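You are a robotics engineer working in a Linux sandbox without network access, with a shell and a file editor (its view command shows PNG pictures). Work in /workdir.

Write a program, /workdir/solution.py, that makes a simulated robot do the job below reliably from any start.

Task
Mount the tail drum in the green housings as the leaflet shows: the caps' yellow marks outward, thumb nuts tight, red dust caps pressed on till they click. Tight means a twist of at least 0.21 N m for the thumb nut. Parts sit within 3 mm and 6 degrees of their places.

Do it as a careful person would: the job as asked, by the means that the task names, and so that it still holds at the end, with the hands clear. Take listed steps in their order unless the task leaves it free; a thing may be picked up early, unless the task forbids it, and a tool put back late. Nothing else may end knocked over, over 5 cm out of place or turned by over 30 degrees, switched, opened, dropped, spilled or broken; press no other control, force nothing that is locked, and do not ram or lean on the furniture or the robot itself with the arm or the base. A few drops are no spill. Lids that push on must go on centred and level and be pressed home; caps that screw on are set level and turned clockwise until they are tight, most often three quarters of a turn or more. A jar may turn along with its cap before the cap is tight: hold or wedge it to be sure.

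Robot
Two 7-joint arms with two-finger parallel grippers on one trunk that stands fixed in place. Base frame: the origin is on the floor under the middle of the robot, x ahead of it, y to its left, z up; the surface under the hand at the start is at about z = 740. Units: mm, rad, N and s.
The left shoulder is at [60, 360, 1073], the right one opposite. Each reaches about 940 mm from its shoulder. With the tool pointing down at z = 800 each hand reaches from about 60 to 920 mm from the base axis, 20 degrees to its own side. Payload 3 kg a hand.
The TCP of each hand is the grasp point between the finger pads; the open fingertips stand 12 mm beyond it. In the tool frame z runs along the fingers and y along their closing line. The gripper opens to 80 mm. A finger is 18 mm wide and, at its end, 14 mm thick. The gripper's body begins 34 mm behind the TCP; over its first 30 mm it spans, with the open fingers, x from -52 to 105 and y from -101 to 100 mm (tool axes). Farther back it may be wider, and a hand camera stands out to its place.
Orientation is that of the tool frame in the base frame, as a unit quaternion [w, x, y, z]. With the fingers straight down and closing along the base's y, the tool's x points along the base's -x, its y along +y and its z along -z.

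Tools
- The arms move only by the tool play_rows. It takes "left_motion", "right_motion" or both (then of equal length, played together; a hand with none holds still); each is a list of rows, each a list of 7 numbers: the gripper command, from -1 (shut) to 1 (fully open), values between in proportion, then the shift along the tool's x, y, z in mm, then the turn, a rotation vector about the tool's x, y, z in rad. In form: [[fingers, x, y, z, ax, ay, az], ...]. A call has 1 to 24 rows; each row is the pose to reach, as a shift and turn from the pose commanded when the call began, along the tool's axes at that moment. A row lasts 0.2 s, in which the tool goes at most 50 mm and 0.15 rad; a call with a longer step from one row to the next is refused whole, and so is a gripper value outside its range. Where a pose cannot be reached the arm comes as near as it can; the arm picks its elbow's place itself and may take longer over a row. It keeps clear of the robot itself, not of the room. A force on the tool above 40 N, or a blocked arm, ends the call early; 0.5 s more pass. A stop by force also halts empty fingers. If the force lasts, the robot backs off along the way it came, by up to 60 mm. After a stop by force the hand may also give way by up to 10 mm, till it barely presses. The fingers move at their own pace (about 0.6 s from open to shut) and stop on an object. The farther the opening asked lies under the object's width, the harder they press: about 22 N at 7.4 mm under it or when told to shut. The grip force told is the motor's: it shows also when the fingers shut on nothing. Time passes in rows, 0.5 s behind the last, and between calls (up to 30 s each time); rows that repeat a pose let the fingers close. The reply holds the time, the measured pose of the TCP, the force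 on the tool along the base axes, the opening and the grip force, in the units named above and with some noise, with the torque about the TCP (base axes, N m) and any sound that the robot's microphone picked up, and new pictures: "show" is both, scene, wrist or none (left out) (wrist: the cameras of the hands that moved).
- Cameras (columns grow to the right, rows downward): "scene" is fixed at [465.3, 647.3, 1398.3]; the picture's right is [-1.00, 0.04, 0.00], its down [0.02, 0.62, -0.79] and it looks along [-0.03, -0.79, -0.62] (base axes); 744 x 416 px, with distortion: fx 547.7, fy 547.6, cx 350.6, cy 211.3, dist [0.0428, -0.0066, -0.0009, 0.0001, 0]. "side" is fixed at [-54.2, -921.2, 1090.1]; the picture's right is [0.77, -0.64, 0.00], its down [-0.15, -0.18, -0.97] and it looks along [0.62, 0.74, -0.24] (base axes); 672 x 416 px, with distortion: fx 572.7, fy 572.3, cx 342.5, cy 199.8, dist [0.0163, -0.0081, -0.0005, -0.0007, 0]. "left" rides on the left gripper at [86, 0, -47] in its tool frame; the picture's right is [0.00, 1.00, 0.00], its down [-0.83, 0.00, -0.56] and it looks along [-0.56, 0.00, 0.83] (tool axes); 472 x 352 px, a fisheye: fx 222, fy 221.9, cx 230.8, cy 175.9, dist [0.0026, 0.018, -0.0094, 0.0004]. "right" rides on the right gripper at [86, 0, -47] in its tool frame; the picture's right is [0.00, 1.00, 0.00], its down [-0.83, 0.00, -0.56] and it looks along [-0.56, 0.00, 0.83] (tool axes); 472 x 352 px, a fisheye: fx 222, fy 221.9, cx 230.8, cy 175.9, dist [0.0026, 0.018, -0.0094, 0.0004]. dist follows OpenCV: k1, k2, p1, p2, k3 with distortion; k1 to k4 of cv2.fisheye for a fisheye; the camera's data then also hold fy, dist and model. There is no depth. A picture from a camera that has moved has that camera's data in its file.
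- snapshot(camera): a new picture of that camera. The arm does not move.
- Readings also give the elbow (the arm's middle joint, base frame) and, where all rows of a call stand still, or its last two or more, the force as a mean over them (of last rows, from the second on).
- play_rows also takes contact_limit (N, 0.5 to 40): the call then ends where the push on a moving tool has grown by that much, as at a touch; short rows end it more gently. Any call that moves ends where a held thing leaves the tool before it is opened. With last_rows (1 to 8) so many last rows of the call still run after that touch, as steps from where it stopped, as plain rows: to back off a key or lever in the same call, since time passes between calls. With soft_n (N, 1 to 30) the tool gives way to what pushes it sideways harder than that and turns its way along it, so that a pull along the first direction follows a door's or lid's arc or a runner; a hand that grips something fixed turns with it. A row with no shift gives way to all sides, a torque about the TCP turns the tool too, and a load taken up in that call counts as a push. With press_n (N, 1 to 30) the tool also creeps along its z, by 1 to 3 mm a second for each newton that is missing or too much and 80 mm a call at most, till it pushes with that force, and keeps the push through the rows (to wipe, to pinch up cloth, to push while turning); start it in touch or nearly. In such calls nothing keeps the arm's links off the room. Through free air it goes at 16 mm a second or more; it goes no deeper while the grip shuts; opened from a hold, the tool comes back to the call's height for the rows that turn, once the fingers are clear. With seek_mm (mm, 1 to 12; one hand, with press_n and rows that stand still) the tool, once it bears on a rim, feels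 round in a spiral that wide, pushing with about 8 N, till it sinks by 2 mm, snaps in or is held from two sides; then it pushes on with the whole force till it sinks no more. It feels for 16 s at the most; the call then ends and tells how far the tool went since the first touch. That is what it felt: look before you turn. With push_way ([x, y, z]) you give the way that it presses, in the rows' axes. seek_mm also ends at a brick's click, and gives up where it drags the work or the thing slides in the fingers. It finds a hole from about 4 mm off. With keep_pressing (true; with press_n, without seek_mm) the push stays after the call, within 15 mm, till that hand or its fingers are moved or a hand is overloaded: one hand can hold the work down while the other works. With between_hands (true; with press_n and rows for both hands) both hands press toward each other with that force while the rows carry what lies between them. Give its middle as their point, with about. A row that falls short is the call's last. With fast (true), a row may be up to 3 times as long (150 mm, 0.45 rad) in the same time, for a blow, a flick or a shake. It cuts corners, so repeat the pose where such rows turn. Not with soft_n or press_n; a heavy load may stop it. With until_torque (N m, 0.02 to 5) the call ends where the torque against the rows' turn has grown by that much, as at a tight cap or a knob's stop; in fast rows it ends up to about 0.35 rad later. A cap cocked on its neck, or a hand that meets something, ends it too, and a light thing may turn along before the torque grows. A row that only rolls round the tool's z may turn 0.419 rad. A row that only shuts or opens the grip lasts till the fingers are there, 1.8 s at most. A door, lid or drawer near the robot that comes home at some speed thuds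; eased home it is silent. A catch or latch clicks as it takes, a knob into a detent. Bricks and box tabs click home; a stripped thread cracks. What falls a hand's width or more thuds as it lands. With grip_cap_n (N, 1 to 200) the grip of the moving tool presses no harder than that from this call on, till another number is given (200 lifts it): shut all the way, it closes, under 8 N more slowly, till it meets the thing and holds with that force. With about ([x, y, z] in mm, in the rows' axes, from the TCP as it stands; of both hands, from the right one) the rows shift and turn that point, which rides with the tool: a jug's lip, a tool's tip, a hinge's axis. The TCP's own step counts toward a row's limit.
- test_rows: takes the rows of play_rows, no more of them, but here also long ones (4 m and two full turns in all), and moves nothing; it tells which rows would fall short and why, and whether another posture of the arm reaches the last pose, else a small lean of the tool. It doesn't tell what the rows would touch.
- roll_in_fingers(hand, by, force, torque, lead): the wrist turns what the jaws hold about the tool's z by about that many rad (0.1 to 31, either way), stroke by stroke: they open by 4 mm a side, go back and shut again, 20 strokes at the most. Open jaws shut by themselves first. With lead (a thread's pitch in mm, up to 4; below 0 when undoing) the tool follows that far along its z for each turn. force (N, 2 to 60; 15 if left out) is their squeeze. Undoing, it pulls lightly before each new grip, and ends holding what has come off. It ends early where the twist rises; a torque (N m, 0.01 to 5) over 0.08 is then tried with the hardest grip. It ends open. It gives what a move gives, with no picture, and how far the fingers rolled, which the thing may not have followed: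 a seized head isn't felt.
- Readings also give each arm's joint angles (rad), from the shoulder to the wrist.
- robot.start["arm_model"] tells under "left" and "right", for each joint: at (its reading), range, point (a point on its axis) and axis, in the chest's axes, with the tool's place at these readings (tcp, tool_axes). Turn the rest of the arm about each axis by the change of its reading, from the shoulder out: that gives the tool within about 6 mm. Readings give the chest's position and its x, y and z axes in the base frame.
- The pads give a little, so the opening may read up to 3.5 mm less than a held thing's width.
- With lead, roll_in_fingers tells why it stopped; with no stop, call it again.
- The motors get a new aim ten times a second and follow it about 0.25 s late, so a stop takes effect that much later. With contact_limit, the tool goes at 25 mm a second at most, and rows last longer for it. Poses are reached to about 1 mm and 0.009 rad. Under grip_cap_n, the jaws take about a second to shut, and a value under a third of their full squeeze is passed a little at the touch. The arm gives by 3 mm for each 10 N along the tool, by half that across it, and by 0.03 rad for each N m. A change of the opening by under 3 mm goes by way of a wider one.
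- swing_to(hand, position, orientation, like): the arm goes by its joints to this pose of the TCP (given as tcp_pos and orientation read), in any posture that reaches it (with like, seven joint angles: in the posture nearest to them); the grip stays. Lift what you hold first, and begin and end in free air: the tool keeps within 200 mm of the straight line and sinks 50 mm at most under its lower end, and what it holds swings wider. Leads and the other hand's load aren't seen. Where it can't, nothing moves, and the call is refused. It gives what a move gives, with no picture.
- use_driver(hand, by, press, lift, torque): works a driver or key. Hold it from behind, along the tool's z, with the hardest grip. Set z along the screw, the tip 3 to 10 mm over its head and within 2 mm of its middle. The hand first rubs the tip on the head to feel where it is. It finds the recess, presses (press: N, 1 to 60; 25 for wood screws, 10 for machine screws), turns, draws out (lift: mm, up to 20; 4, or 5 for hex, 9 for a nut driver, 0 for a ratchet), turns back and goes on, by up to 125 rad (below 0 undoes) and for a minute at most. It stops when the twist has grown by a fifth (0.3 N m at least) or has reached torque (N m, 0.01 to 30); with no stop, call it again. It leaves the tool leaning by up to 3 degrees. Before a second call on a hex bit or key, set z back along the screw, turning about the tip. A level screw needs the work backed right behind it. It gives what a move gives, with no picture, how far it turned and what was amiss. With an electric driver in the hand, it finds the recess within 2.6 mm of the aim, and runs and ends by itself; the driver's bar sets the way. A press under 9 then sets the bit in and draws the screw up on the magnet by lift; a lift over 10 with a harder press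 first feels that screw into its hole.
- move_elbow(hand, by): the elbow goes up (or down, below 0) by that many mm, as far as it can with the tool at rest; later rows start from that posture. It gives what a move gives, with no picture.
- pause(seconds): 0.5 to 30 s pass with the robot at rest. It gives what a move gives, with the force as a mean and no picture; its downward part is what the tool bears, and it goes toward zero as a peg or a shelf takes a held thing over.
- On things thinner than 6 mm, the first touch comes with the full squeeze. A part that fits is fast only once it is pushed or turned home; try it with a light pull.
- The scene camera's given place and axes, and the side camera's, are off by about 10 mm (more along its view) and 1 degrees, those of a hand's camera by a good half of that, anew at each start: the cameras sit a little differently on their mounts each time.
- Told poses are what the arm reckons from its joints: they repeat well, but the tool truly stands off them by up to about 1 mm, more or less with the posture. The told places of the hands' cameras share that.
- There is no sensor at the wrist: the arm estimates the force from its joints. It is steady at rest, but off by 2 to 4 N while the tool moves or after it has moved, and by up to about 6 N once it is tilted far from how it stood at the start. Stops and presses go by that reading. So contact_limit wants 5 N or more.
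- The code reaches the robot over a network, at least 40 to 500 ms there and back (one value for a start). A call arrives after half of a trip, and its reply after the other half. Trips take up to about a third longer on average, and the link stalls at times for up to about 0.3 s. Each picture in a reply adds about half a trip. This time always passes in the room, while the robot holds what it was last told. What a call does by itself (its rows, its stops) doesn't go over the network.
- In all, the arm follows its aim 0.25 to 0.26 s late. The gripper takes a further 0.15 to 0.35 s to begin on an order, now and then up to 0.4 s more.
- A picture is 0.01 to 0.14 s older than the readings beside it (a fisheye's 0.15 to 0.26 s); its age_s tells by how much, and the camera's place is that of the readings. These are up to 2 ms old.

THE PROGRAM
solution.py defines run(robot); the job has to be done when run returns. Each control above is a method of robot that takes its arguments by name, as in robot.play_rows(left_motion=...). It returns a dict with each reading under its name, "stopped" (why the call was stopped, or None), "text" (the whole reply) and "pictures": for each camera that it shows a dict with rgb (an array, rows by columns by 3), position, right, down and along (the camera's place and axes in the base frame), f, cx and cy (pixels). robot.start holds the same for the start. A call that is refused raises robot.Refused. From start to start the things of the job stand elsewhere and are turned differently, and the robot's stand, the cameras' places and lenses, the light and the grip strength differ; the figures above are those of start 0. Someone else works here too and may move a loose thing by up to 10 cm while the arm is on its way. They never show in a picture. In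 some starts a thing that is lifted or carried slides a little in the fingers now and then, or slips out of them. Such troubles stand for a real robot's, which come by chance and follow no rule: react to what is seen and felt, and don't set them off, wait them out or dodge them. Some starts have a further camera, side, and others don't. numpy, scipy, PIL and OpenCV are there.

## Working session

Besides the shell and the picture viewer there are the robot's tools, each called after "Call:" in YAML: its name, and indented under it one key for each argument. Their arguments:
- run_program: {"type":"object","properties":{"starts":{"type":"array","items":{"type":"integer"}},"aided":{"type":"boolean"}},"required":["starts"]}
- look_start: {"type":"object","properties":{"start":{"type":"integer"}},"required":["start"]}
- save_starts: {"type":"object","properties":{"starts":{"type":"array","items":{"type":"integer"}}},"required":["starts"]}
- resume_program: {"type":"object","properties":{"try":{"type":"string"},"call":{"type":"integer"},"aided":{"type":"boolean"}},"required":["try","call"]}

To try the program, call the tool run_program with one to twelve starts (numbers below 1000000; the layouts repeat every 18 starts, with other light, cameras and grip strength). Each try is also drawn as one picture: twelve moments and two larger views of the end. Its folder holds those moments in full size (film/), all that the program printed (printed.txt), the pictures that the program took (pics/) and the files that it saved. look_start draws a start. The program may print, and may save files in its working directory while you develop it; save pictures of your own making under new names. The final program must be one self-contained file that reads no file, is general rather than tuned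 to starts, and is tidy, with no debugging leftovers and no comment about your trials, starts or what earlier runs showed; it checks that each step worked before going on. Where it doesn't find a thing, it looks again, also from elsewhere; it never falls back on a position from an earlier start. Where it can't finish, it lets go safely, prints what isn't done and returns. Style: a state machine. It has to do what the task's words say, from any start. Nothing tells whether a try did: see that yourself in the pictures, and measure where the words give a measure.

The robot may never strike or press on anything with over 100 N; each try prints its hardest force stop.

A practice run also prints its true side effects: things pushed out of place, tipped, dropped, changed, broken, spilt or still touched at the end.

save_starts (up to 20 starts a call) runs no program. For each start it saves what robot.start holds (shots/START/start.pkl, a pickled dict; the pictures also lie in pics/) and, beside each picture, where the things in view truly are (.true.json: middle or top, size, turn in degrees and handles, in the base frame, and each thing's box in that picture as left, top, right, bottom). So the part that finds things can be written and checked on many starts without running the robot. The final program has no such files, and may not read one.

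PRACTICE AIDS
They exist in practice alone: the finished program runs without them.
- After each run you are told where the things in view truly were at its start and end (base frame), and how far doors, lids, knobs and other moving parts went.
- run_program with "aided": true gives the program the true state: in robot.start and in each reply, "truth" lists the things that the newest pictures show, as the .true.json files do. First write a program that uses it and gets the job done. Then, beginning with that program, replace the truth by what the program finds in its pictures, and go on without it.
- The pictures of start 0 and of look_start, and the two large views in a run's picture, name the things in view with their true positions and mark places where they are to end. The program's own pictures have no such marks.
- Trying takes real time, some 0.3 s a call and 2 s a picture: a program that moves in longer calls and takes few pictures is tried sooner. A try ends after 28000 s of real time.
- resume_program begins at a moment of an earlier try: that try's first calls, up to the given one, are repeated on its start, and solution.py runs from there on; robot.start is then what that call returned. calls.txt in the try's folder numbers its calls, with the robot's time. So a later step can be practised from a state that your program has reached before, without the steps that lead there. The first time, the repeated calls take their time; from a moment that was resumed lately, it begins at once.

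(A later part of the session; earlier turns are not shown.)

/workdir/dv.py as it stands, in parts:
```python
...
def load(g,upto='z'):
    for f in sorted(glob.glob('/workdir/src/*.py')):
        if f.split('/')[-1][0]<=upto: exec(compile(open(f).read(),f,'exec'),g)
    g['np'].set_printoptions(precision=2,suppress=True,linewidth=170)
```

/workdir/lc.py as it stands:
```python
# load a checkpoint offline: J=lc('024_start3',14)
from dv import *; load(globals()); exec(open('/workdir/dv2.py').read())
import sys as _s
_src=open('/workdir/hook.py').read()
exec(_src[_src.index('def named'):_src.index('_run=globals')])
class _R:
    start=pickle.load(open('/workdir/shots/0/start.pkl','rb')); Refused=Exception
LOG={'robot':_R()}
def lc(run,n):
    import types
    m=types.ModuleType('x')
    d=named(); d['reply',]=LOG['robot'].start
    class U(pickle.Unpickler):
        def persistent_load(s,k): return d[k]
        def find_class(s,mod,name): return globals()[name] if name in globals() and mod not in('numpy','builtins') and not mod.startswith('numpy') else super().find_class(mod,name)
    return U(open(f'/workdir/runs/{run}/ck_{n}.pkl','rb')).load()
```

```bash
cd /workdir && cat src/k_job.py && sed -n 1,260p runs/064_start106/calls.txt | cut -c1-110 | awk 'NR>60' | head -200
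```

```text
# ---------------------------------------------------------------- the job

SIDES = (1, -1)
NUTS = [Seat("nut", side, stud) for side in SIDES for stud in (-1, 1)]
TRIES_PER_STEP, TRIES_IN_ALL = 5, 24


class State(Enum):
    SURVEY = "finding the base and the parts"
    DRUM = "taking up the drum"
    SHAFT = "putting the shaft through the drum"
    RINGS = "putting on the spacers and bearings"
    SEAT = "setting the drum into the housings"
    DISCS = "fitting the end discs"
    CAPS = "fitting the caps"
    NUTS = "fitting and tightening the thumb nuts"
    DUST_CAPS = "pressing on the dust caps"
    INSPECT = "the last look at the work"
    CHECK = "looking whether a part sits on its seat"
    RECOVER = "looking round again"
    FINISH = "letting go and clearing the hands"
    END = "nothing"


class Job:
    """The state machine: each state does one piece of work, checks it, and names the next state."""

    def __init__(self, robot):
        self.hands = Hands(robot)
        self.stack = Stack(self.hands)
        self.tight, self.inspected, self.troubles = set(), False, []
        self.unchecked = None       # the seat that was last worked on, until it has had a look
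        self.states = {
            State.SURVEY: self.survey, State.DRUM: self.take_drum, State.SHAFT: self.insert_shaft,
            State.RINGS: self.thread_ring, State.SEAT: self.seat_drum, State.DISCS: self.fit_disc,
            State.CAPS: self.fit_cap, State.NUTS: self.fit_nut, State.DUST_CAPS: self.fit_dust_cap,
            State.INSPECT: self.inspect, State.CHECK: self.check,
            State.RECOVER: self.recover, State.FINISH: self.finish,
        }

    def run(self):
        state = State.SURVEY
        while state is not State.END:
            try:
                state = self.states[state]() or self.due()
            except Trouble as trouble:
                print(f"While {state.value}: {trouble}.")
                state = self.after_trouble(state)

    def after_trouble(self, state):
        self.troubles.append(self.progress())
        if state is State.FINISH:
            return State.END
        if self.troubles.count(self.troubles[-1]) > TRIES_PER_STEP or len(self.troubles) > TRIES_IN_ALL:
            return State.FINISH
        return State.RECOVER if self.hands.bench else State.SURVEY

    # ---- what is done and what is left

    def progress(self):
        """A count that changes with each piece of work that is done."""
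        bench = self.hands.bench
        if bench and bench.mounted:
            return len(ON_DRUM) + len(bench.mounted) + len(self.tight)
        return bool(bench) + (self.stack.shaft is not None) + len(self.stack.rings)

    def empty_seats(self, kind):
        return [Seat(kind, side) for side in SIDES if Seat(kind, side) not in self.hands.bench.mounted]

    def next_seat(self, kind):
        """The next empty seat of this kind; it gets a look afterwards, whatever becomes of its part."""
        self.unchecked = self.empty_seats(kind)[0]
        return self.unchecked

    def left_to_do(self):
        """The states whose work is not done, in the leaflet's order."""
        bench, stack = self.hands.bench, self.stack
        if bench is None:
            return [state for state in State if state not in (State.CHECK, State.RECOVER, State.FINISH, State.END)]
        loose = Seat("shaft") not in bench.mounted
        open_work = {
            State.CHECK: self.unchecked,
            State.DRUM: loose and not stack.holder.bears_drum,
            State.SHAFT: loose and stack.shaft is None,
            State.RINGS: loose and len(stack.rings) < 4,
            State.SEAT: Seat("drum") not in bench.mounted,
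            State.DISCS: self.empty_seats("disc"),
            State.CAPS: self.empty_seats("cap"),
            State.NUTS: len(self.tight) < len(NUTS),
            State.DUST_CAPS: self.empty_seats("dust cap"),
            State.INSPECT: not self.inspected,
        }
        return [state for state, is_open in open_work.items() if is_open]

    def due(self):
        return (self.left_to_do() + [State.FINISH])[0]

    def still_loose(self):
        """How many parts of each kind should lie on the bench."""
        used = [seat.kind for seat in self.hands.bench.mounted] + [arm.held.kind for arm in self.hands.arms if arm.held]
        if "shaft" not in used:
            used += [kind for kind, _ in self.stack.rings] + ["shaft"] * (self.stack.shaft is not None)
        return {kind: count - used.count(kind) for kind, count in COUNTS.items()}

    def arms_for(self, seat):
        """The arms that can work at this seat with ease, that of its own side first."""
        arms = sorted(self.hands.arms, key=lambda arm: -arm.sign * seat.side)
        tool = Pose(self.hands.bench.base(seat.pose.p) + 20 * EZ, DOWN)
        return arms[:1] + [arm for arm in arms[1:] if arm.stretch(tool) < FULL_STRETCH - 35]

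    # ---- the states

    def survey(self):
        base = self.hands.locate_base()
        self.hands.calibrate(base)
        self.hands.bench = Bench(base)
        self.hands.look_round(self.hands.arms, COUNTS)

    def take_drum(self):
        hands, stack = self.hands, self.stack
        for kind in ("shaft", *RINGS):
            if len(hands.bench.lying(kind)) < self.still_loose()[kind]:
                raise Trouble(f"a {kind} is not in sight")
            for part in hands.bench.lying(kind):
                hands.bring_near(part, stack.feeder, gone=hands.bench.lying("drum") + hands.bench.lying("shaft"))
        hands.fetch("drum", [stack.holder])
        stack.settle()
        stack.present()

    def insert_shaft(self):
        self.hands.fetch("shaft", [self.stack.feeder])
        self.stack.insert_shaft()

    def thread_ring(self):
        stack = self.stack
        kind, end = next(place for place in RING_ORDER if place not in stack.rings)
        stack.set_shaft()
        self.hands.fetch(kind, [stack.feeder], lambda part: end == FAR or not part.upright)
        stack.thread(end)

    def seat_drum(self):
        self.unchecked = Seat("drum")
        if self.stack.holder.bears_drum:
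            seat_drum(self.hands, self.stack)

    def fit_disc(self):
        """The first disc then backs its bearing while the second bearing is pushed in."""
        seat = self.next_seat("disc")
        arms = self.arms_for(seat)
        for arm in [arm for arm in arms if not arm.held][:1]:
            push_bearing(self.hands, arm, seat.side)
        mount_disc(self.hands, self.hands.fetch("disc", arms), seat)

    def fit_cap(self):
        seat = self.next_seat("cap")
        mount_cap(self.hands, self.hands.fetch("cap", self.arms_for(seat)), seat)

    def fit_nut(self):
        seat = next(seat for seat in NUTS if seat not in self.tight)
        arm = self.arms_for(seat)[0]
        if seat not in self.hands.bench.mounted:
            arm = self.hands.fetch("nut", self.arms_for(seat))
            start_nut(self.hands, arm, seat)
        twist = tighten_nut(self.hands, arm, seat)
        cinch_nut(self.hands, arm, seat)
        if twist < TIGHT:
            print(f"The fingers slip on the {seat} at about {twist:.2f} N m; it is as tight as they can turn it.")
        self.tight.add(seat)

    def fit_dust_cap(self):
        seat = self.next_seat("dust cap")
        mount_dust_cap(self.hands, self.hands.fetch("dust cap", self.arms_for(seat)), seat)

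    def inspect(self):
        """Looks over each housing; what is not on its seat becomes open work again."""
        mounted = self.hands.bench.mounted
        for side in SIDES:
            arm = self.arms_for(Seat("cap", side))[0]
            site = Site(self.hands, arm, Seat("cap", side).pose, [-side * np.pi / 2])
            arm.set_opening(80)
            for seat in [seat for seat in mounted if seat.side == side and seat.kind in ("nut", "dust cap")]:
                if not site.shows_seated(seat, 100, [1, 1, 2, 2, 2, 0.01]):
                    mounted.remove(seat)
                    self.tight.discard(seat)
                    raise Trouble(f"the {seat} is not seen on its seat")
        self.inspected = True

    def check(self):
        """Notes a part as mounted if it is seen on its seat."""
        hands, seat = self.hands, self.unchecked
        arm = min(self.arms_for(seat), key=lambda arm: norm(arm.pose.p - hands.bench.base.p))
        seated = not any(arm.held for arm in hands.arms) and is_seated(hands, arm, seat)
        self.unchecked = None
        if not seated:
            raise Trouble(f"the {seat} is not seen on its seat as the leaflet shows it")
        hands.bench.mounted |= {seat, *ON_DRUM}

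    def recover(self):
        """Lifts the hands clear and looks anew at the last seat, for the base and for the parts that are left."""
        hands, stack = self.hands, self.stack
        hands.stand_clear()
        if self.unchecked:
            with suppress(Trouble):
                self.check()
            hands.stand_clear()
        if stack.holder.bears_drum:
            wanted = {kind: count for kind, count in self.still_loose().items() if kind in ("shaft", *RINGS)}
            hands.look_round([stack.feeder], wanted, len(self.troubles))
        else:
            self.stack = Stack(hands)
            hands.look_round(hands.arms, self.still_loose(), len(self.troubles))

    def finish(self):
        left = self.left_to_do()
        print("Not done: " + "; ".join(state.value for state in left) + "." if left else "The tail drum is mounted.")
        self.hands.stand_clear()
        for arm in reversed(self.hands.arms):
            if arm.held:
                self.hands.put_down(arm, arm)
            arm.travel(arm.home)
        return State.END


def run(robot):
    Job(robot).run()
61 156.7 s play_rows
62 157.9 s swing_to
63 158.0 s test_rows
64 160.8 s play_rows
65 161.8 s play_rows
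66 163.4 s swing_to
67 163.5 s test_rows
68 165.1 s play_rows
69 168.3 s play_rows
70 168.3 s test_rows
71 171.6 s play_rows
72 172.5 s play_rows
73 176.4 s play_rows
74 177.8 s play_rows
75 179.2 s play_rows
76 179.3 s test_rows
77 184.7 s play_rows
78 185.9 s play_rows
79 186.0 s test_rows
80 188.2 s play_rows
81 190.2 s play_rows
82 191.9 s play_rows
83 195.1 s play_rows
84 196.5 s play_rows
85 199.3 s play_rows
86 200.1 s play_rows
87 201.7 s play_rows
88 202.5 s play_rows
89 204.0 s play_rows
90 204.8 s play_rows
91 206.0 s play_rows
92 207.4 s play_rows
93 209.0 s play_rows
94 209.1 s test_rows
95 210.4 s play_rows
96 213.0 s play_rows
97 214.4 s play_rows
98 217.4 s play_rows
99 219.0 s play_rows
100 219.1 s snapshot
101 219.2 s test_rows
102 221.8 s play_rows
103 221.8 s snapshot
104 225.2 s play_rows
105 226.6 s play_rows
106 227.7 s play_rows
107 229.3 s play_rows
108 229.3 s snapshot
109 231.4 s play_rows
110 233.0 s play_rows
111 234.0 s play_rows
112 235.6 s play_rows
113 235.7 s snapshot
114 236.7 s play_rows
115 236.8 s test_rows
116 242.3 s play_rows
117 244.2 s play_rows
118 245.2 s play_rows
119 249.0 s play_rows
120 250.4 s play_rows
121 251.8 s play_rows
122 251.9 s test_rows
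123 257.3 s play_rows
124 260.3 s play_rows
125 260.4 s test_rows
126 261.6 s play_rows
127 264.4 s play_rows
128 266.0 s play_rows
129 268.8 s play_rows
130 270.2 s play_rows
131 270.3 s snapshot
132 273.2 s play_rows
133 273.3 s snapshot
134 276.4 s play_rows
135 276.5 s snapshot
136 280.1 s play_rows
137 281.7 s play_rows
138 284.7 s play_rows
139 286.3 s play_rows
140 286.4 s snapshot
141 288.4 s play_rows
142 289.8 s play_rows
143 290.8 s play_rows
144 292.4 s play_rows
145 292.7 s snapshot
146 295.2 s play_rows
147 296.8 s play_rows
148 299.2 s play_rows
149 300.8 s play_rows
150 300.9 s snapshot
151 303.8 s play_rows
152 303.9 s snapshot
153 306.5 s play_rows
154 306.6 s snapshot
155 310.3 s play_rows
156 311.9 s play_rows
157 314.7 s play_rows
158 316.3 s play_rows
159 316.4 s snapshot
160 318.4 s play_rows
161 320.0 s play_rows
162 321.1 s play_rows
163 322.7 s play_rows
164 322.8 s snapshot
165 325.2 s play_rows
166 326.9 s play_rows
167 329.2 s play_rows
168 330.6 s play_rows
169 330.8 s snapshot
170 333.6 s play_rows
171 333.7 s snapshot
172 336.4 s play_rows
173 336.5 s snapshot
174 340.1 s play_rows
175 341.8 s play_rows
176 344.6 s play_rows
177 346.2 s play_rows
178 346.3 s snapshot
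179 348.7 s play_rows
180 350.4 s play_rows
181 352.7 s play_rows
182 354.1 s play_rows
183 354.3 s snapshot
184 357.1 s play_rows
185 357.2 s snapshot
186 359.9 s play_rows
187 360.0 s snapshot
188 363.6 s play_rows
189 365.2 s play_rows
190 368.1 s play_rows
191 369.7 s play_rows
192 369.8 s snapshot
193 371.9 s play_rows
194 373.5 s play_rows
195 374.5 s play_rows
196 376.1 s play_rows
197 376.2 s snapshot
198 378.2 s play_rows
199 379.9 s play_rows
200 380.9 s play_rows
201 382.5 s play_rows
202 382.6 s snapshot
203 384.7 s play_rows
204 386.1 s play_rows
205 387.2 s play_rows
206 388.8 s play_rows
207 388.9 s snapshot
208 390.9 s play_rows
209 392.3 s play_rows
210 393.4 s play_rows
211 395.0 s play_rows
212 395.1 s snapshot
213 397.6 s play_rows
214 399.2 s play_rows
215 401.5 s play_rows
216 402.9 s play_rows
217 403.1 s snapshot
218 405.9 s play_rows
219 406.0 s snapshot
220 408.6 s play_rows
221 408.7 s snapshot
222 412.4 s play_rows
223 414.0 s play_rows
224 416.8 s play_rows
225 418.4 s play_rows
226 418.5 s snapshot
227 420.6 s play_rows
228 422.2 s play_rows
229 423.3 s play_rows
230 424.9 s play_rows
231 424.9 s snapshot
232 427.0 s play_rows
233 428.6 s play_rows
234 429.7 s play_rows
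235 431.3 s play_rows
236 431.3 s snapshot
237 433.5 s play_rows
238 434.9 s play_rows
239 436.0 s play_rows
240 437.6 s play_rows
241 437.7 s snapshot
242 440.2 s play_rows
243 441.9 s play_rows
244 444.3 s play_rows
245 445.7 s play_rows
246 445.9 s snapshot
247 448.7 s play_rows
248 448.8 s snapshot
249 451.4 s play_rows
250 451.5 s snapshot
251 455.2 s play_rows
252 456.8 s play_rows
253 459.6 s play_rows
254 461.2 s play_rows
255 461.3 s snapshot
256 463.4 s play_rows
257 464.9 s play_rows
258 466.0 s play_rows
259 467.6 s play_rows
260 467.7 s snapshot
```

```bash
cd /workdir && ls runs/064_start106/pics | grep png | tr '\n' ' ' | cut -c1-3500; cat t10.py; cat mont.py
```

```text
000_left.png 000_right.png 000_scene.png 000_side.png 001_left.png 001_right.png 002_left.png 002_right.png 004_left.png 004_right.png 005_left.png 005_right.png 007_left.png 007_right.png 008_left.png 008_right.png 010_left.png 010_right.png 011_left.png 011_right.png 012_left.png 012_right.png 016_left.png 016_right.png 017_left.png 017_right.png 018_left.png 018_right.png 020_left.png 020_right.png 025_left.png 028_left.png 037_left.png 047_right.png 049_right.png 054_right.png 064_left.png 067_left.png 074_left.png 078_right.png 083_right.png 087_right.png 091_right.png 093_right.png 101_left.png 103_right.png 104_right.png 106_right.png 118_left.png 121_right.png 124_left.png 128_left.png 130_right.png 133_left.png 135_right.png 139_left.png 143_right.png 145_right.png 153_left.png 154_right.png 156_right.png 158_right.png 159_left.png 161_left.png 163_left.png 166_right.png 169_left.png 171_right.png 174_left.png 175_right.png 177_right.png 179_right.png 180_left.png 182_left.png 184_left.png 186_right.png 190_left.png 192_right.png 195_left.png 196_right.png 197_right.png 200_right.png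 201_left.png 203_left.png 205_left.png 207_right.png 210_left.png 211_right.png 213_right.png 215_right.png 216_left.png 218_left.png 220_left.png 222_right.png 226_left.png 228_right.png 231_left.png 233_right.png 236_left.png 238_right.png 242_left.png 244_right.png 247_left.png 248_right.png 249_right.png 251_right.png 252_left.png 254_left.png 256_left.png 259_right.png 262_left.png 264_right.png 267_left.png 269_right.png 272_left.png 274_right.png 278_left.png 279_right.png 280_right.png 282_right.png 283_left.png 285_left.png 287_left.png 289_right.png 293_left.png 295_right.png 298_left.png 300_right.png 303_left.png 305_right.png 308_left.png 310_right.png 314_left.png 318_right.png 319_right.png 320_right.png 321_right.png 326_left.png 328_right.png 331_left.png 333_right.png 336_left.png 338_right.png 341_left.png 343_right.png 347_left.png 349_right.png 352_left.png 356_right.png 357_right.png 358_right.png 359_right.png 365_left.png 367_right.png 370_left.png 372_right.png 375_left.png 377_right.png 380_left.png 382_right.png 386_left.png 388_right.png 391_left.png 395_right.png 396_right.png 397_right.png 398_right.png 403_left.png 405_right.png 408_left.png 410_right.png 413_left.png 415_right.png 418_left.png 420_right.png 423_left.png 425_right.png 429_left.png 433_right.png 434_right.png 435_right.png 436_right.png 441_left.png 443_right.png 447_left.png 448_right.png 449_right.png 451_right.png 452_left.png 454_left.png 459_right.png 460_right.png 461_right.png 462_right.png 468_left.png 470_right.png 473_left.png 475_right.png 478_left.png 480_right.png 483_left.png 485_right.png 488_left.png 490_right.png 494_left.png 499_right.png 507_left.png 
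exec(open('/workdir/lc.py').read())
import json
H,J,st=lc('061_start89',68)
def pic(run,name):
    d=json.load(open(f'/workdir/runs/{run}/pics/{name}.json')); d['rgb']=cv2.imread(f'/workdir/runs/{run}/pics/{name}.png')[:,:,::-1]
    arm=H.arms[name.endswith('right')]; v=View(d); v.pose,v.tool=v.told@arm.camera_error,v.told@arm.mount.inv; v.screens=[(hand_shape(25 if arm.sign<0 else 55),v.tool)]; return v
if __name__=='__main__':
    R='060_start89'; ims=[]
    a,b=pic(R,'091_right'),pic(R,'093_right')
    f=max((fit(SHAPES['spacer'],Pose.along(b.tool(EZ*z),b.tool.R[:,0]),[a,b],[3,3,3,1,1,3]) for z in (0,4,8)),key=lambda f:f.support); print('lying',f.pose.p,f.pose.axis,f.support,'in tool',(b.tool.inv@f.pose).p,b.tool.p,b.tool.axis)
    ims+=[overlay(v,[(SHAPES['spacer'],f.pose)],(f.pose.p,45),400) for v in (a,b)]
    for rn,ln in (('105_right','106_left'),('121_right','122_left'),('137_right','138_left')):
        r,l=pic(R,rn),pic(R,ln)
        for vs in ([r],[r,l]):
            f=max((fit(SHAPES['spacer'],r.tool@Pose.along([x,0,z],EX),vs,[3,3,3,1,3,1]) for z in (0,4,8,12) for x in (-4,0,4)),key=lambda f:f.support); h=r.tool.inv@f.pose
            print(rn,len(vs),'ring',f.pose.p,'held',h.p,h.axis,'%.2f'%f.support)
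        d=fit(SHAPES['drum'],l.tool@Pose.along([0,0,5.6],EX),[l,pic(R,'102_right'),pic(R,'103_right')],[3,3,3,1,1,1]); print('  drum',d.pose.p,d.pose.axis,d.support)
        ax=d.pose.axis*np.sign(d.pose.axis[0]); off=f.pose.p-d.pose.p; print('  off axis',off-off@ax*ax)
        if rn=='105_right': ims+=[overlay(v,[(SHAPES['spacer'],f.pose)],(f.pose.p,45),400) for v in (r,l)]
    mont(ims,'v/a.png',4)
import sys,cv2,numpy as np
def mont(files,out,cols=3,sc=1.0):
    ims=[cv2.imread(f) if isinstance(f,str) else f for f in files]
    if sc!=1: ims=[cv2.resize(i,None,fx=sc,fy=sc,interpolation=cv2.INTER_CUBIC if sc>1 else cv2.INTER_AREA) for i in ims]
    h=max(i.shape[0] for i in ims); w=max(i.shape[1] for i in ims)
    rows=(len(ims)+cols-1)//cols
    M=np.zeros((rows*h,cols*w,3),np.uint8)
    for k,i in enumerate(ims):
        i=i.copy()
        if isinstance(files[k],str): cv2.putText(i,files[k].split('/')[-1][:-4],(3,14),0,0.5,(0,255,255),1)
        M[k//cols*h:k//cols*h+i.shape[0],k%cols*w:k%cols*w+i.shape[1]]=i
    cv2.imwrite(out,M)
if __name__=='__main__':
    mont(sys.argv[4:],sys.argv[1],int(sys.argv[2]),float(sys.argv[3]))
```

```bash
cd /workdir && P=runs/064_start106/pics; python mont.py v/a.png 4 0.85 $P/101_left.png $P/118_left.png $P/124_left.png $P/128_left.png $P/133_left.png $P/139_left.png $P/153_left.png $P/159_left.png $P/161_left.png $P/163_left.png $P/169_left.png $P/174_left.png $P/180_left.png $P/184_left.png $P/190_left.png $P/195_left.png
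```

```text
(no output)
```

View /workdir/v/a.png

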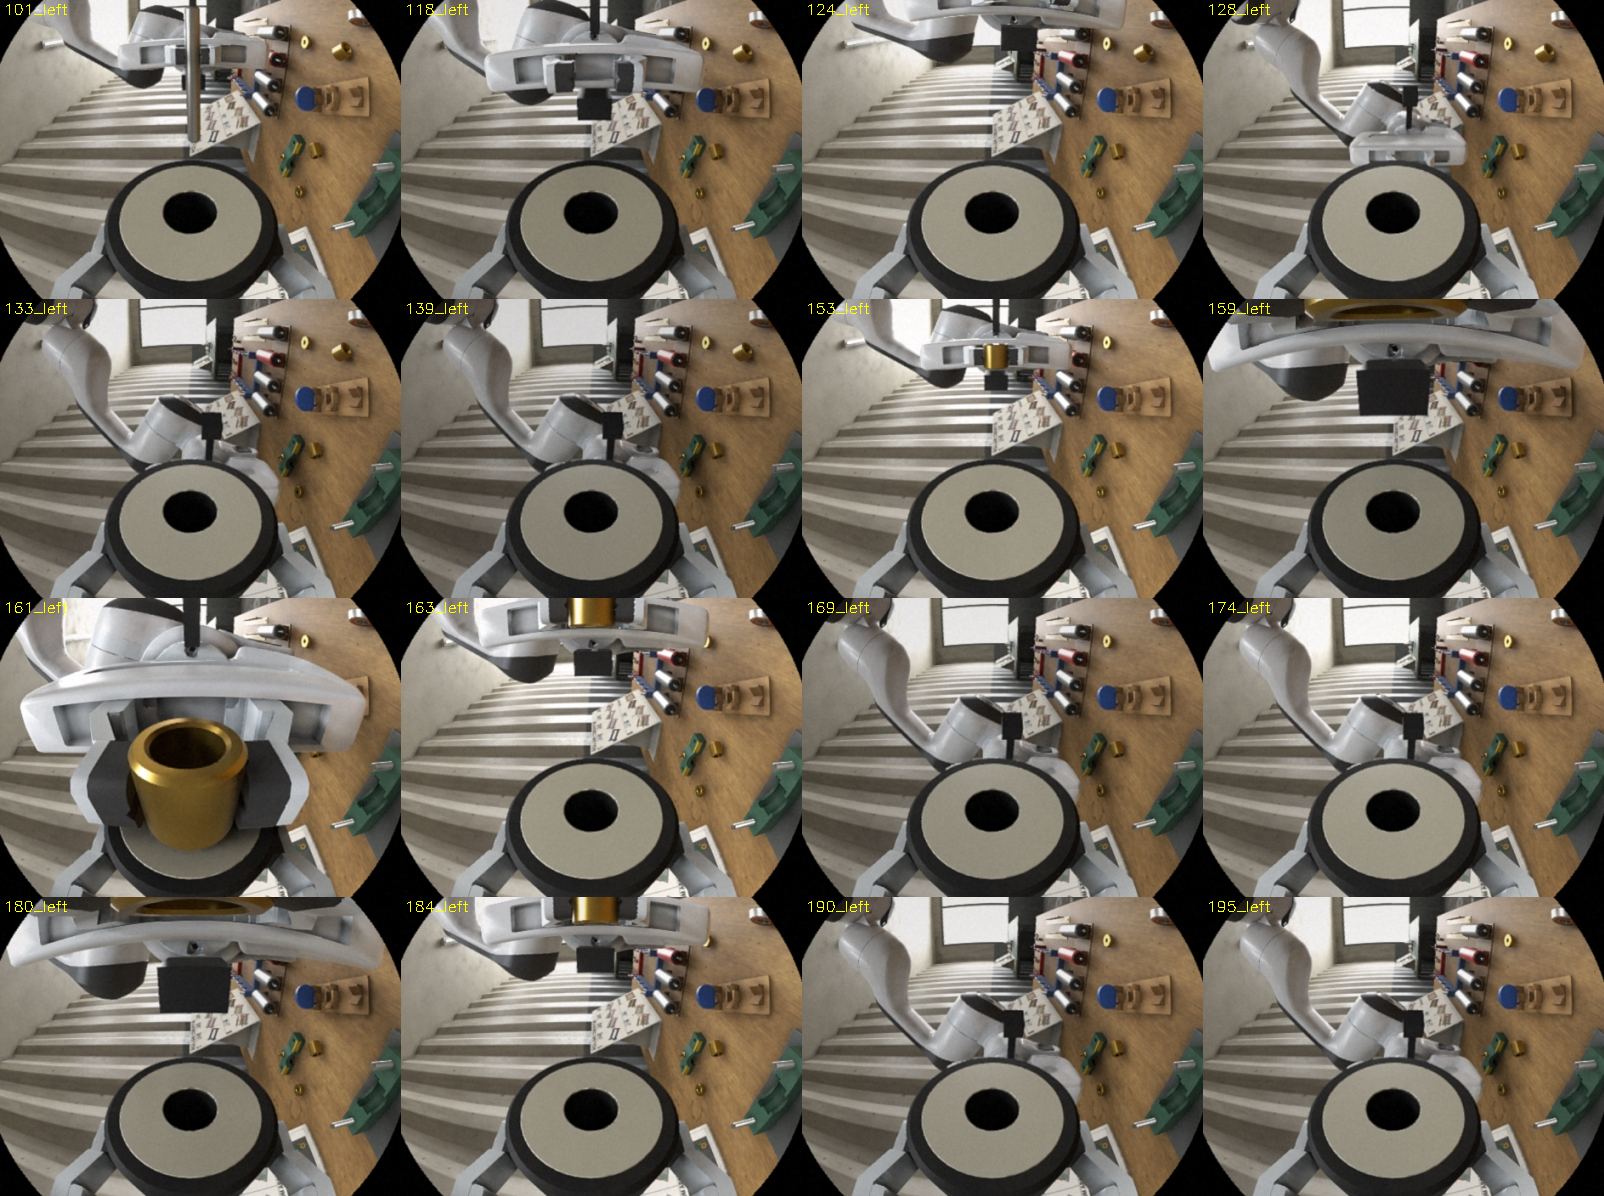

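```bash
cd /workdir && P=runs/064_start106/pics; python mont.py v/a.png 4 0.85 $P/087_right.png $P/091_right.png $P/093_right.png $P/101_left.png $P/103_right.png $P/104_right.png $P/106_right.png $P/118_left.png; for n in 093_right 101_left 103_right 104_right 106_right 118_left; do python -c "
import json;d=json.load(open('$P/$n.json'));print('$n',{k:v for k,v in d.items() if k in('position','time_s','age_s','call')})"; done; cat src/f_arm.py
```

```text
093_right {'position': [373.9, -142.2, 817.9], 'age_s': 0.2}
101_left {'position': [424.5, 46.5, 984.0], 'age_s': 0.217}
103_right {'position': [391.1, -104.3, 1021.9], 'age_s': 0.208}
104_right {'position': [391.8, -106.3, 946.3], 'age_s': 0.208}
106_right {'position': [308.5, -49.4, 985.1], 'age_s': 0.22}
118_left {'position': [423.7, 47.4, 985.1], 'age_s': 0.199}


# ---------------------------------------------------------------- the arms

DOWN = np.diag([-1.0, 1.0, -1.0])
CRUISE = BENCH + 170        # height of the tool between places
HOVER = 70.0                # how far back from a grasp the hand looks at it
PLAY = 4.5                  # between an open finger and what it is to take
TOUCH = 7.0                 # the push that counts as a touch, in N
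FULL_STRETCH, CRAMPED = 716.0, 178.0    # the limits of the way from the shoulder to the wrist
UPRIGHT_POSTURE = [0.0, -0.2, 0.0, 2.4, 0.0, 1.0, -0.5]
HAND_BODY = np.vstack([hand_shape(40.0).cloud[::23], CAMERA_BODY.cloud[::11], Shape().cylinder(50, -230, -110).cloud[::47]])


class Trouble(Exception):
    """A step did not work out."""


def down(yaw, pitch=0.0, roll=0.0):
    """A tool pointing down; with no yaw its camera is on the robot's side."""
    return turn(yaw * EZ) @ turn(pitch * EY) @ turn(roll * EX) @ DOWN


def between(start, goal, step=45.0, angle=0.14):
    """Poses on the straight way to the goal, one for each row."""
    shift, spin = goal.p - start.p, rotvec_of(goal.R @ start.R.T)
    count = int(max(norm(shift) / step, norm(spin) / angle)) + 1
    return [start.nudged(np.concatenate([shift, spin]) * k / count) for k in range(1, count + 1)]


class Link:
    """The line to the robot, and its latest reply."""

    def __init__(self, robot):
        self.robot, self.reply, self.sounds = robot, robot.start, ""
        self.arms, self.leaflet = [Arm(self, side) for side in HANDS], None

    @property
    def snapped(self):
        return "snap" in self.sounds or "click" in self.sounds

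    def ask(self, control, **arguments):
        try:
            return getattr(self.robot, control)(**arguments)
        except self.robot.Refused as refusal:
            raise Trouble(f"the robot refused a call: {refusal}") from None

    def call(self, control, **arguments):
        self.reply = self.ask(control, **arguments)
        self.sounds += " ".join(line for line in self.reply["text"].splitlines() if line.startswith("heard"))
        return self.reply

    def play(self, paths, look=False, **options):
        """Takes each arm through its poses, together; gives the arms' views at the end if asked."""
        count = max(map(len, paths.values())) + 2 * look
        paths = {arm: path + path[-1:] * (count - len(path)) for arm, path in paths.items()}
        origins = {arm: arm.pose for arm in paths}
        for first in range(0, count, 24):
            motions = {f"{arm.side}_motion": arm.rows(origins[arm], path[first:first + 24])
                       for arm, path in paths.items()}
            show = {"show": "wrist"} if look and first + 24 >= count else {}
            self.call("play_rows", **motions, **show, **options)
            for arm in self.arms:
                arm.mind_load()
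            if self.reply["stopped"] and not options:
                raise Trouble(f"a move was {self.reply['stopped']}")
            if self.reply["stopped"]:
                break
            origins = {arm: path[first:first + 24][-1] for arm, path in paths.items()}
        return [arm.look() for arm in paths] if look else None


class Arm:
    """One arm with its gripper and camera."""

    def __init__(self, link, side):
        self.link, self.side = link, side
        self.sign = 1 if side == "left" else -1
        chest = Pose(link.reply["chest position"], np.array(link.reply["chest axes"]).T)
        self.shoulder = chest([60, 360 * self.sign, 0])
        self.home = Pose([380, 450 * self.sign, BENCH + 270], down(-20 * DEG * self.sign))
        self.grip, self.held, self.held_width, self.ready_to_mount = 1.0, None, 0.0, False
        self.mounts, self.camera_error = [], Pose()
        self.sighting = None, None

    def reading(self, name):
        return self.link.reply[f"{self.side}_{name}"]

    @property
    def told(self):
        return Pose(self.reading("tcp_pos"), Rotation.from_quat(np.roll(self.reading("orientation"), -1)).as_matrix())

    @property
    def pose(self):
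        """The tool's pose; a picture's camera pose tells it more steadily than the joints do."""
        reply, view = self.sighting
        return view.tool if reply is self.link.reply else self.told

    @property
    def width(self):
        return self.reading("gripper_width")

    @property
    def mount(self):
        """The camera's told pose in the tool's axes."""
        turns = Rotation.from_matrix([mount.R for mount in self.mounts])
        return Pose(np.mean([mount.p for mount in self.mounts], 0), turns.mean().as_matrix())

    def look(self):
        """The view from where the hand is now."""
        reply = self.link.reply
        if self.sighting[0] is not reply:
            pictures = reply.get("pictures") or {}
            if self.side not in pictures:
                pictures = self.link.ask("snapshot", camera=self.side)["pictures"]
            view = View(pictures[self.side])
            if len(self.mounts) < 24:
                self.mounts.append(self.told.inv @ view.told)
            view.pose, view.tool = view.told @ self.camera_error, view.told @ self.mount.inv
            view.screens = [(hand_shape(self.width), view.tool)]
            if self.held:
                view.screens.append((self.held.shape, view.tool @ self.held.pose))
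            self.sighting = reply, view
        return self.sighting[1]

    def rows(self, origin, poses):
        steps = [origin.inv @ pose for pose in poses]
        return [[float(x) for x in (self.grip, *step.p, *rotvec_of(step.R))] for step in steps]

    def spare_yaw(self, tool):
        """The tool's yaw, counted from the middle of the range that the wrist has at this place."""
        return wrap(heading(-tool.R[:, 0]) - heading(tool.p - self.shoulder) + self.sign * 45 * DEG)

    def wrist(self, tool):
        """Where the wrist must be for this tool pose, as seen from the shoulder."""
        flange = tool([0, 0, -207]) - self.shoulder
        return flange - 88 * unit(flange - flange @ tool.axis * tool.axis)

    def stretch(self, tool):
        return norm(self.wrist(tool))

    def elbow_room(self, tool):
        return norm(self.wrist(tool)[:2])

    def reaches(self, tool):
        return self.stretch(tool) < FULL_STRETCH and self.elbow_room(tool) > CRAMPED and abs(self.spare_yaw(tool)) < 155 * DEG

    def strain(self, tool):
        """A cost for a grasp near an end of the arm's reach or its wrist's range, the other arm or the leaflet."""
        poses = [tool, tool @ Pose(-HOVER * EZ)]
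        if not all(map(self.reaches, poses)):
            return np.inf
        from_other_shoulder = norm((self.wrist(tool) + 720 * self.sign * EY)[:2])
        return (3 * ramp(max(map(self.stretch, poses)), 670, FULL_STRETCH)
                + 3 * ramp(min(map(self.elbow_room, poses)), 220, CRAMPED) + (self.spare_yaw(tool) / 2) ** 2
                + 4 * ramp(-self.sign * poses[1].p[1], 180, 330) + 6 * ramp(from_other_shoulder, 260, 200)
                + max(0, 12 - self.leaflet_gap(poses)))

    def nearest(self, tool):
        """This tool pose, drawn toward the shoulder or away from it until it is within easy reach."""
        outward = 5 * unit((tool.p - self.shoulder) * [1, 1, 0])
        while self.stretch(tool) > FULL_STRETCH - 20:
            tool = tool.shifted(-outward)
        while self.elbow_room(tool) < CRAMPED + 50:
            tool = tool.shifted(outward)
        return tool

    def way(self, start, goal, step=45.0):
        """Poses on a straight line to the goal, turning the way round that the wrist allows."""
        yaws = [heading(-tool.R[:, 0]) for tool in (start, goal)]
        wound = self.sign * (self.reading("joint angles")[6] + 45 * DEG)
        swing = (self.spare_yaw(goal) - wound - wrap(self.spare_yaw(start) - wound)
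                 + wrap(heading(goal.p - self.shoulder) - heading(start.p - self.shoulder)))
        first, last = (turn(-yaw * EZ) @ tool.R for yaw, tool in zip(yaws, (start, goal)))
        lean = rotvec_of(last @ first.T)
        count = int(max(norm(goal.p - start.p) / step, (abs(swing) + norm(lean)) / 0.14)) + 1
        return [Pose(start.p + (goal.p - start.p) * share, turn((yaws[0] + swing * share) * EZ) @ turn(lean * share) @ first)
                for share in np.arange(1, count + 1) / count]

    def leaflet_gap(self, tools):
        """How near the hand comes to the leaflet in these poses."""
        leaflet = self.link.leaflet
        return min(LEAFLET.gap((leaflet.inv @ tool)(HAND_BODY)).min() for tool in tools) if leaflet else np.inf

    def route(self, goal, height=CRUISE, step=45.0):
        """Poses that go up to a safe height, across and down to the goal; higher if the leaflet is in the way."""
        start = self.pose
        for top in height + np.array([0, 40, 80, 120]):
            rise, above = (tool.shifted(EZ * max(0, top - tool.p[2])) for tool in (start, goal))
            across = self.way(rise, above, step)
            if self.leaflet_gap(across) > min(20, self.leaflet_gap([rise, above]) - 3):
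                break
        return between(start, rise, step) * int(top > start.p[2]) + across + between(above, goal, step) * int(top > goal.p[2])

    def can_go(self, path):
        """Whether the robot finds this way clear of its joints' ends and of itself."""
        rows = np.array(self.rows(self.pose, path[::-(len(path) // 24 + 1)][::-1]))
        for before, spin in zip(rows[:, 4:], rows[1:, 4:]):
            if norm(spin - before) > np.pi:
                spin -= 2 * np.pi * unit(spin)
        return "every row is in reach" in self.link.ask("test_rows", **{f"{self.side}_motion": rows.tolist()})["text"]

    def swing(self, goal, posture):
        """Goes to the goal by the joints and ends in about this posture, if the robot finds a way."""
        orientation = np.roll(Rotation.from_matrix(goal.R).as_quat(), 1)
        with suppress(Trouble):
            self.link.call("swing_to", hand=self.side, position=goal.p.tolist(), orientation=orientation.tolist(),
                           like=[float(angle) for angle in posture])
        self.mind_load()

    def unwind(self):
        """Sets the elbow upright again, up in free air, once the first and third joints have crept round."""
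        joints = self.reading("joint angles")
        if abs(joints[0] - joints[2]) > 1.1 and self.pose.axis[2] < -0.85 and not self.bears_drum:
            self.rise(CRUISE + 50)
            self.swing(self.pose, [*UPRIGHT_POSTURE[:6], joints[6]])

    def plan(self, goal, height=CRUISE, step=45.0, onward=()):
        """A route that the arm can follow, if need be from a fresh posture at home, or None."""
        self.unwind()
        while True:
            for top in (height, height - 35):
                path = self.route(goal, top, step)
                if self.can_go(path + list(onward)):
                    return path
            if self.bears_drum or self.pose.near(self.home, 5, 3):
                return None
            self.play(self.route(self.home, min(height, max(self.pose.p[2], height - 35))))
            self.swing(self.home, UPRIGHT_POSTURE)
            if not self.pose.near(self.home, 5, 3):
                return None

    def play(self, path, look=False, **options):
        views = self.link.play({self: path}, look, **options)
        return views[0] if look else None

    def move(self, goal, step=45.0, look=False, **options):
        return self.play(between(self.pose, goal, step), look, **options)

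    def travel(self, goal, height=CRUISE, look=False, step=45.0):
        view = self.play(self.plan(goal, height, step) or self.route(goal, height, step), look)
        if not self.pose.near(goal, 10, 6):
            raise Trouble(f"the {self.side} hand did not get to where it was sent")
        return view

    def rise(self, height=CRUISE):
        """Lifts the tool straight up out of the work."""
        if self.pose.p[2] < height - 5:
            self.move(self.pose.shifted((height - self.pose.p[2]) * EZ), step=25)

    def feel(self, goal, force=TOUCH, look=False, slack=3.0):
        """Moves slowly to the goal, but no farther than to a push of this force.

        The force is only estimated, so a stop well short of the goal counts when it comes twice at the same place.
        """
        left = np.inf
        while True:
            view = self.move(goal, 5, look, contact_limit=force)
            was, left = left, norm(goal.p - self.pose.p)
            if not self.link.reply["stopped"] or left < slack or was - left < 1.5:
                return view
            self.move(self.pose.shifted(3 * unit(self.pose.p - goal.p)))

    def set_opening(self, opening):
        self.grip = float(np.clip(opening / 40 - 1, -1, 1))

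    def fingers(self, opening, look=False):
        """Opens or shuts the fingers with the tool at rest."""
        self.set_opening(opening)
        return self.play([self.pose] * 2, look)

    def holds(self, kind):
        return bool(self.held) and self.held.kind == kind

    @property
    def bears_drum(self):
        """Whether it holds the drum as it is to be mounted, with whatever is on it."""
        return self.holds("drum") and self.ready_to_mount

    def take_up(self, part, to_mount):
        """Notes that the fingers hold this part; its pose is in the tool's axes."""
        self.held, self.held_width, self.ready_to_mount = part, self.width, to_mount

    def let_go(self, play=PLAY):
        self.held = None
        self.fingers(self.width + 1 + 2 * play)

    def mind_load(self):
        if self.held and self.width < self.held_width - 4:
            kind, self.held = self.held.kind, None
            with suppress(Trouble):
                self.fingers(self.held_width + 2 * PLAY)
            raise Trouble(f"the {kind} slipped out of the fingers")

    def check_hold(self, view, screens=()):
        """The held part's pose in the tool's axes as this view shows it, allowing for a slide in the fingers.

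        One picture tells little about the depth of a small plain part, so it is taken to slide only toward the fingertips.
        """
        held, tool = self.held, view.tool
        view.screens = view.screens[:1]
        best = fit(held.shape, tool @ held.pose, [view], [0.4, 0.6, 0.4, 0.1, 0.5, 0.1], tool.R, screens, (3, 2, 1.5, 1.5))
        if best.support < 0.85 * held.merit:
            plain = held.kind in ("disc", "nut", "dust cap")
            slides = [(0, tilt) for tilt in (0, -8, 8, -16, 16)] + [(-2.5, 0), (2.5, 0)] * (not plain)
            guesses = [tool @ held.pose.nudged(np.array([aside, 0, drop, 0, tilt * DEG, 0]))
                       for drop in (-3, 0, 3, 6, 9) for aside, tilt in slides]
            slid = max((fit(held.shape, guess, [view], [0.3 if plain else 2.5, 0.6, 2.5, 0.1, 5, 0.1], tool.R, screens)
                        for guess in guesses), key=lambda result: result.support)
            if slid.support > best.support + 0.1:
                best, held.pose = slid, tool.inv @ slid.pose
            held.merit = max(best.support, 0.5)
        view.screens.append((held.shape, best.pose))
        return tool.inv @ best.pose
```

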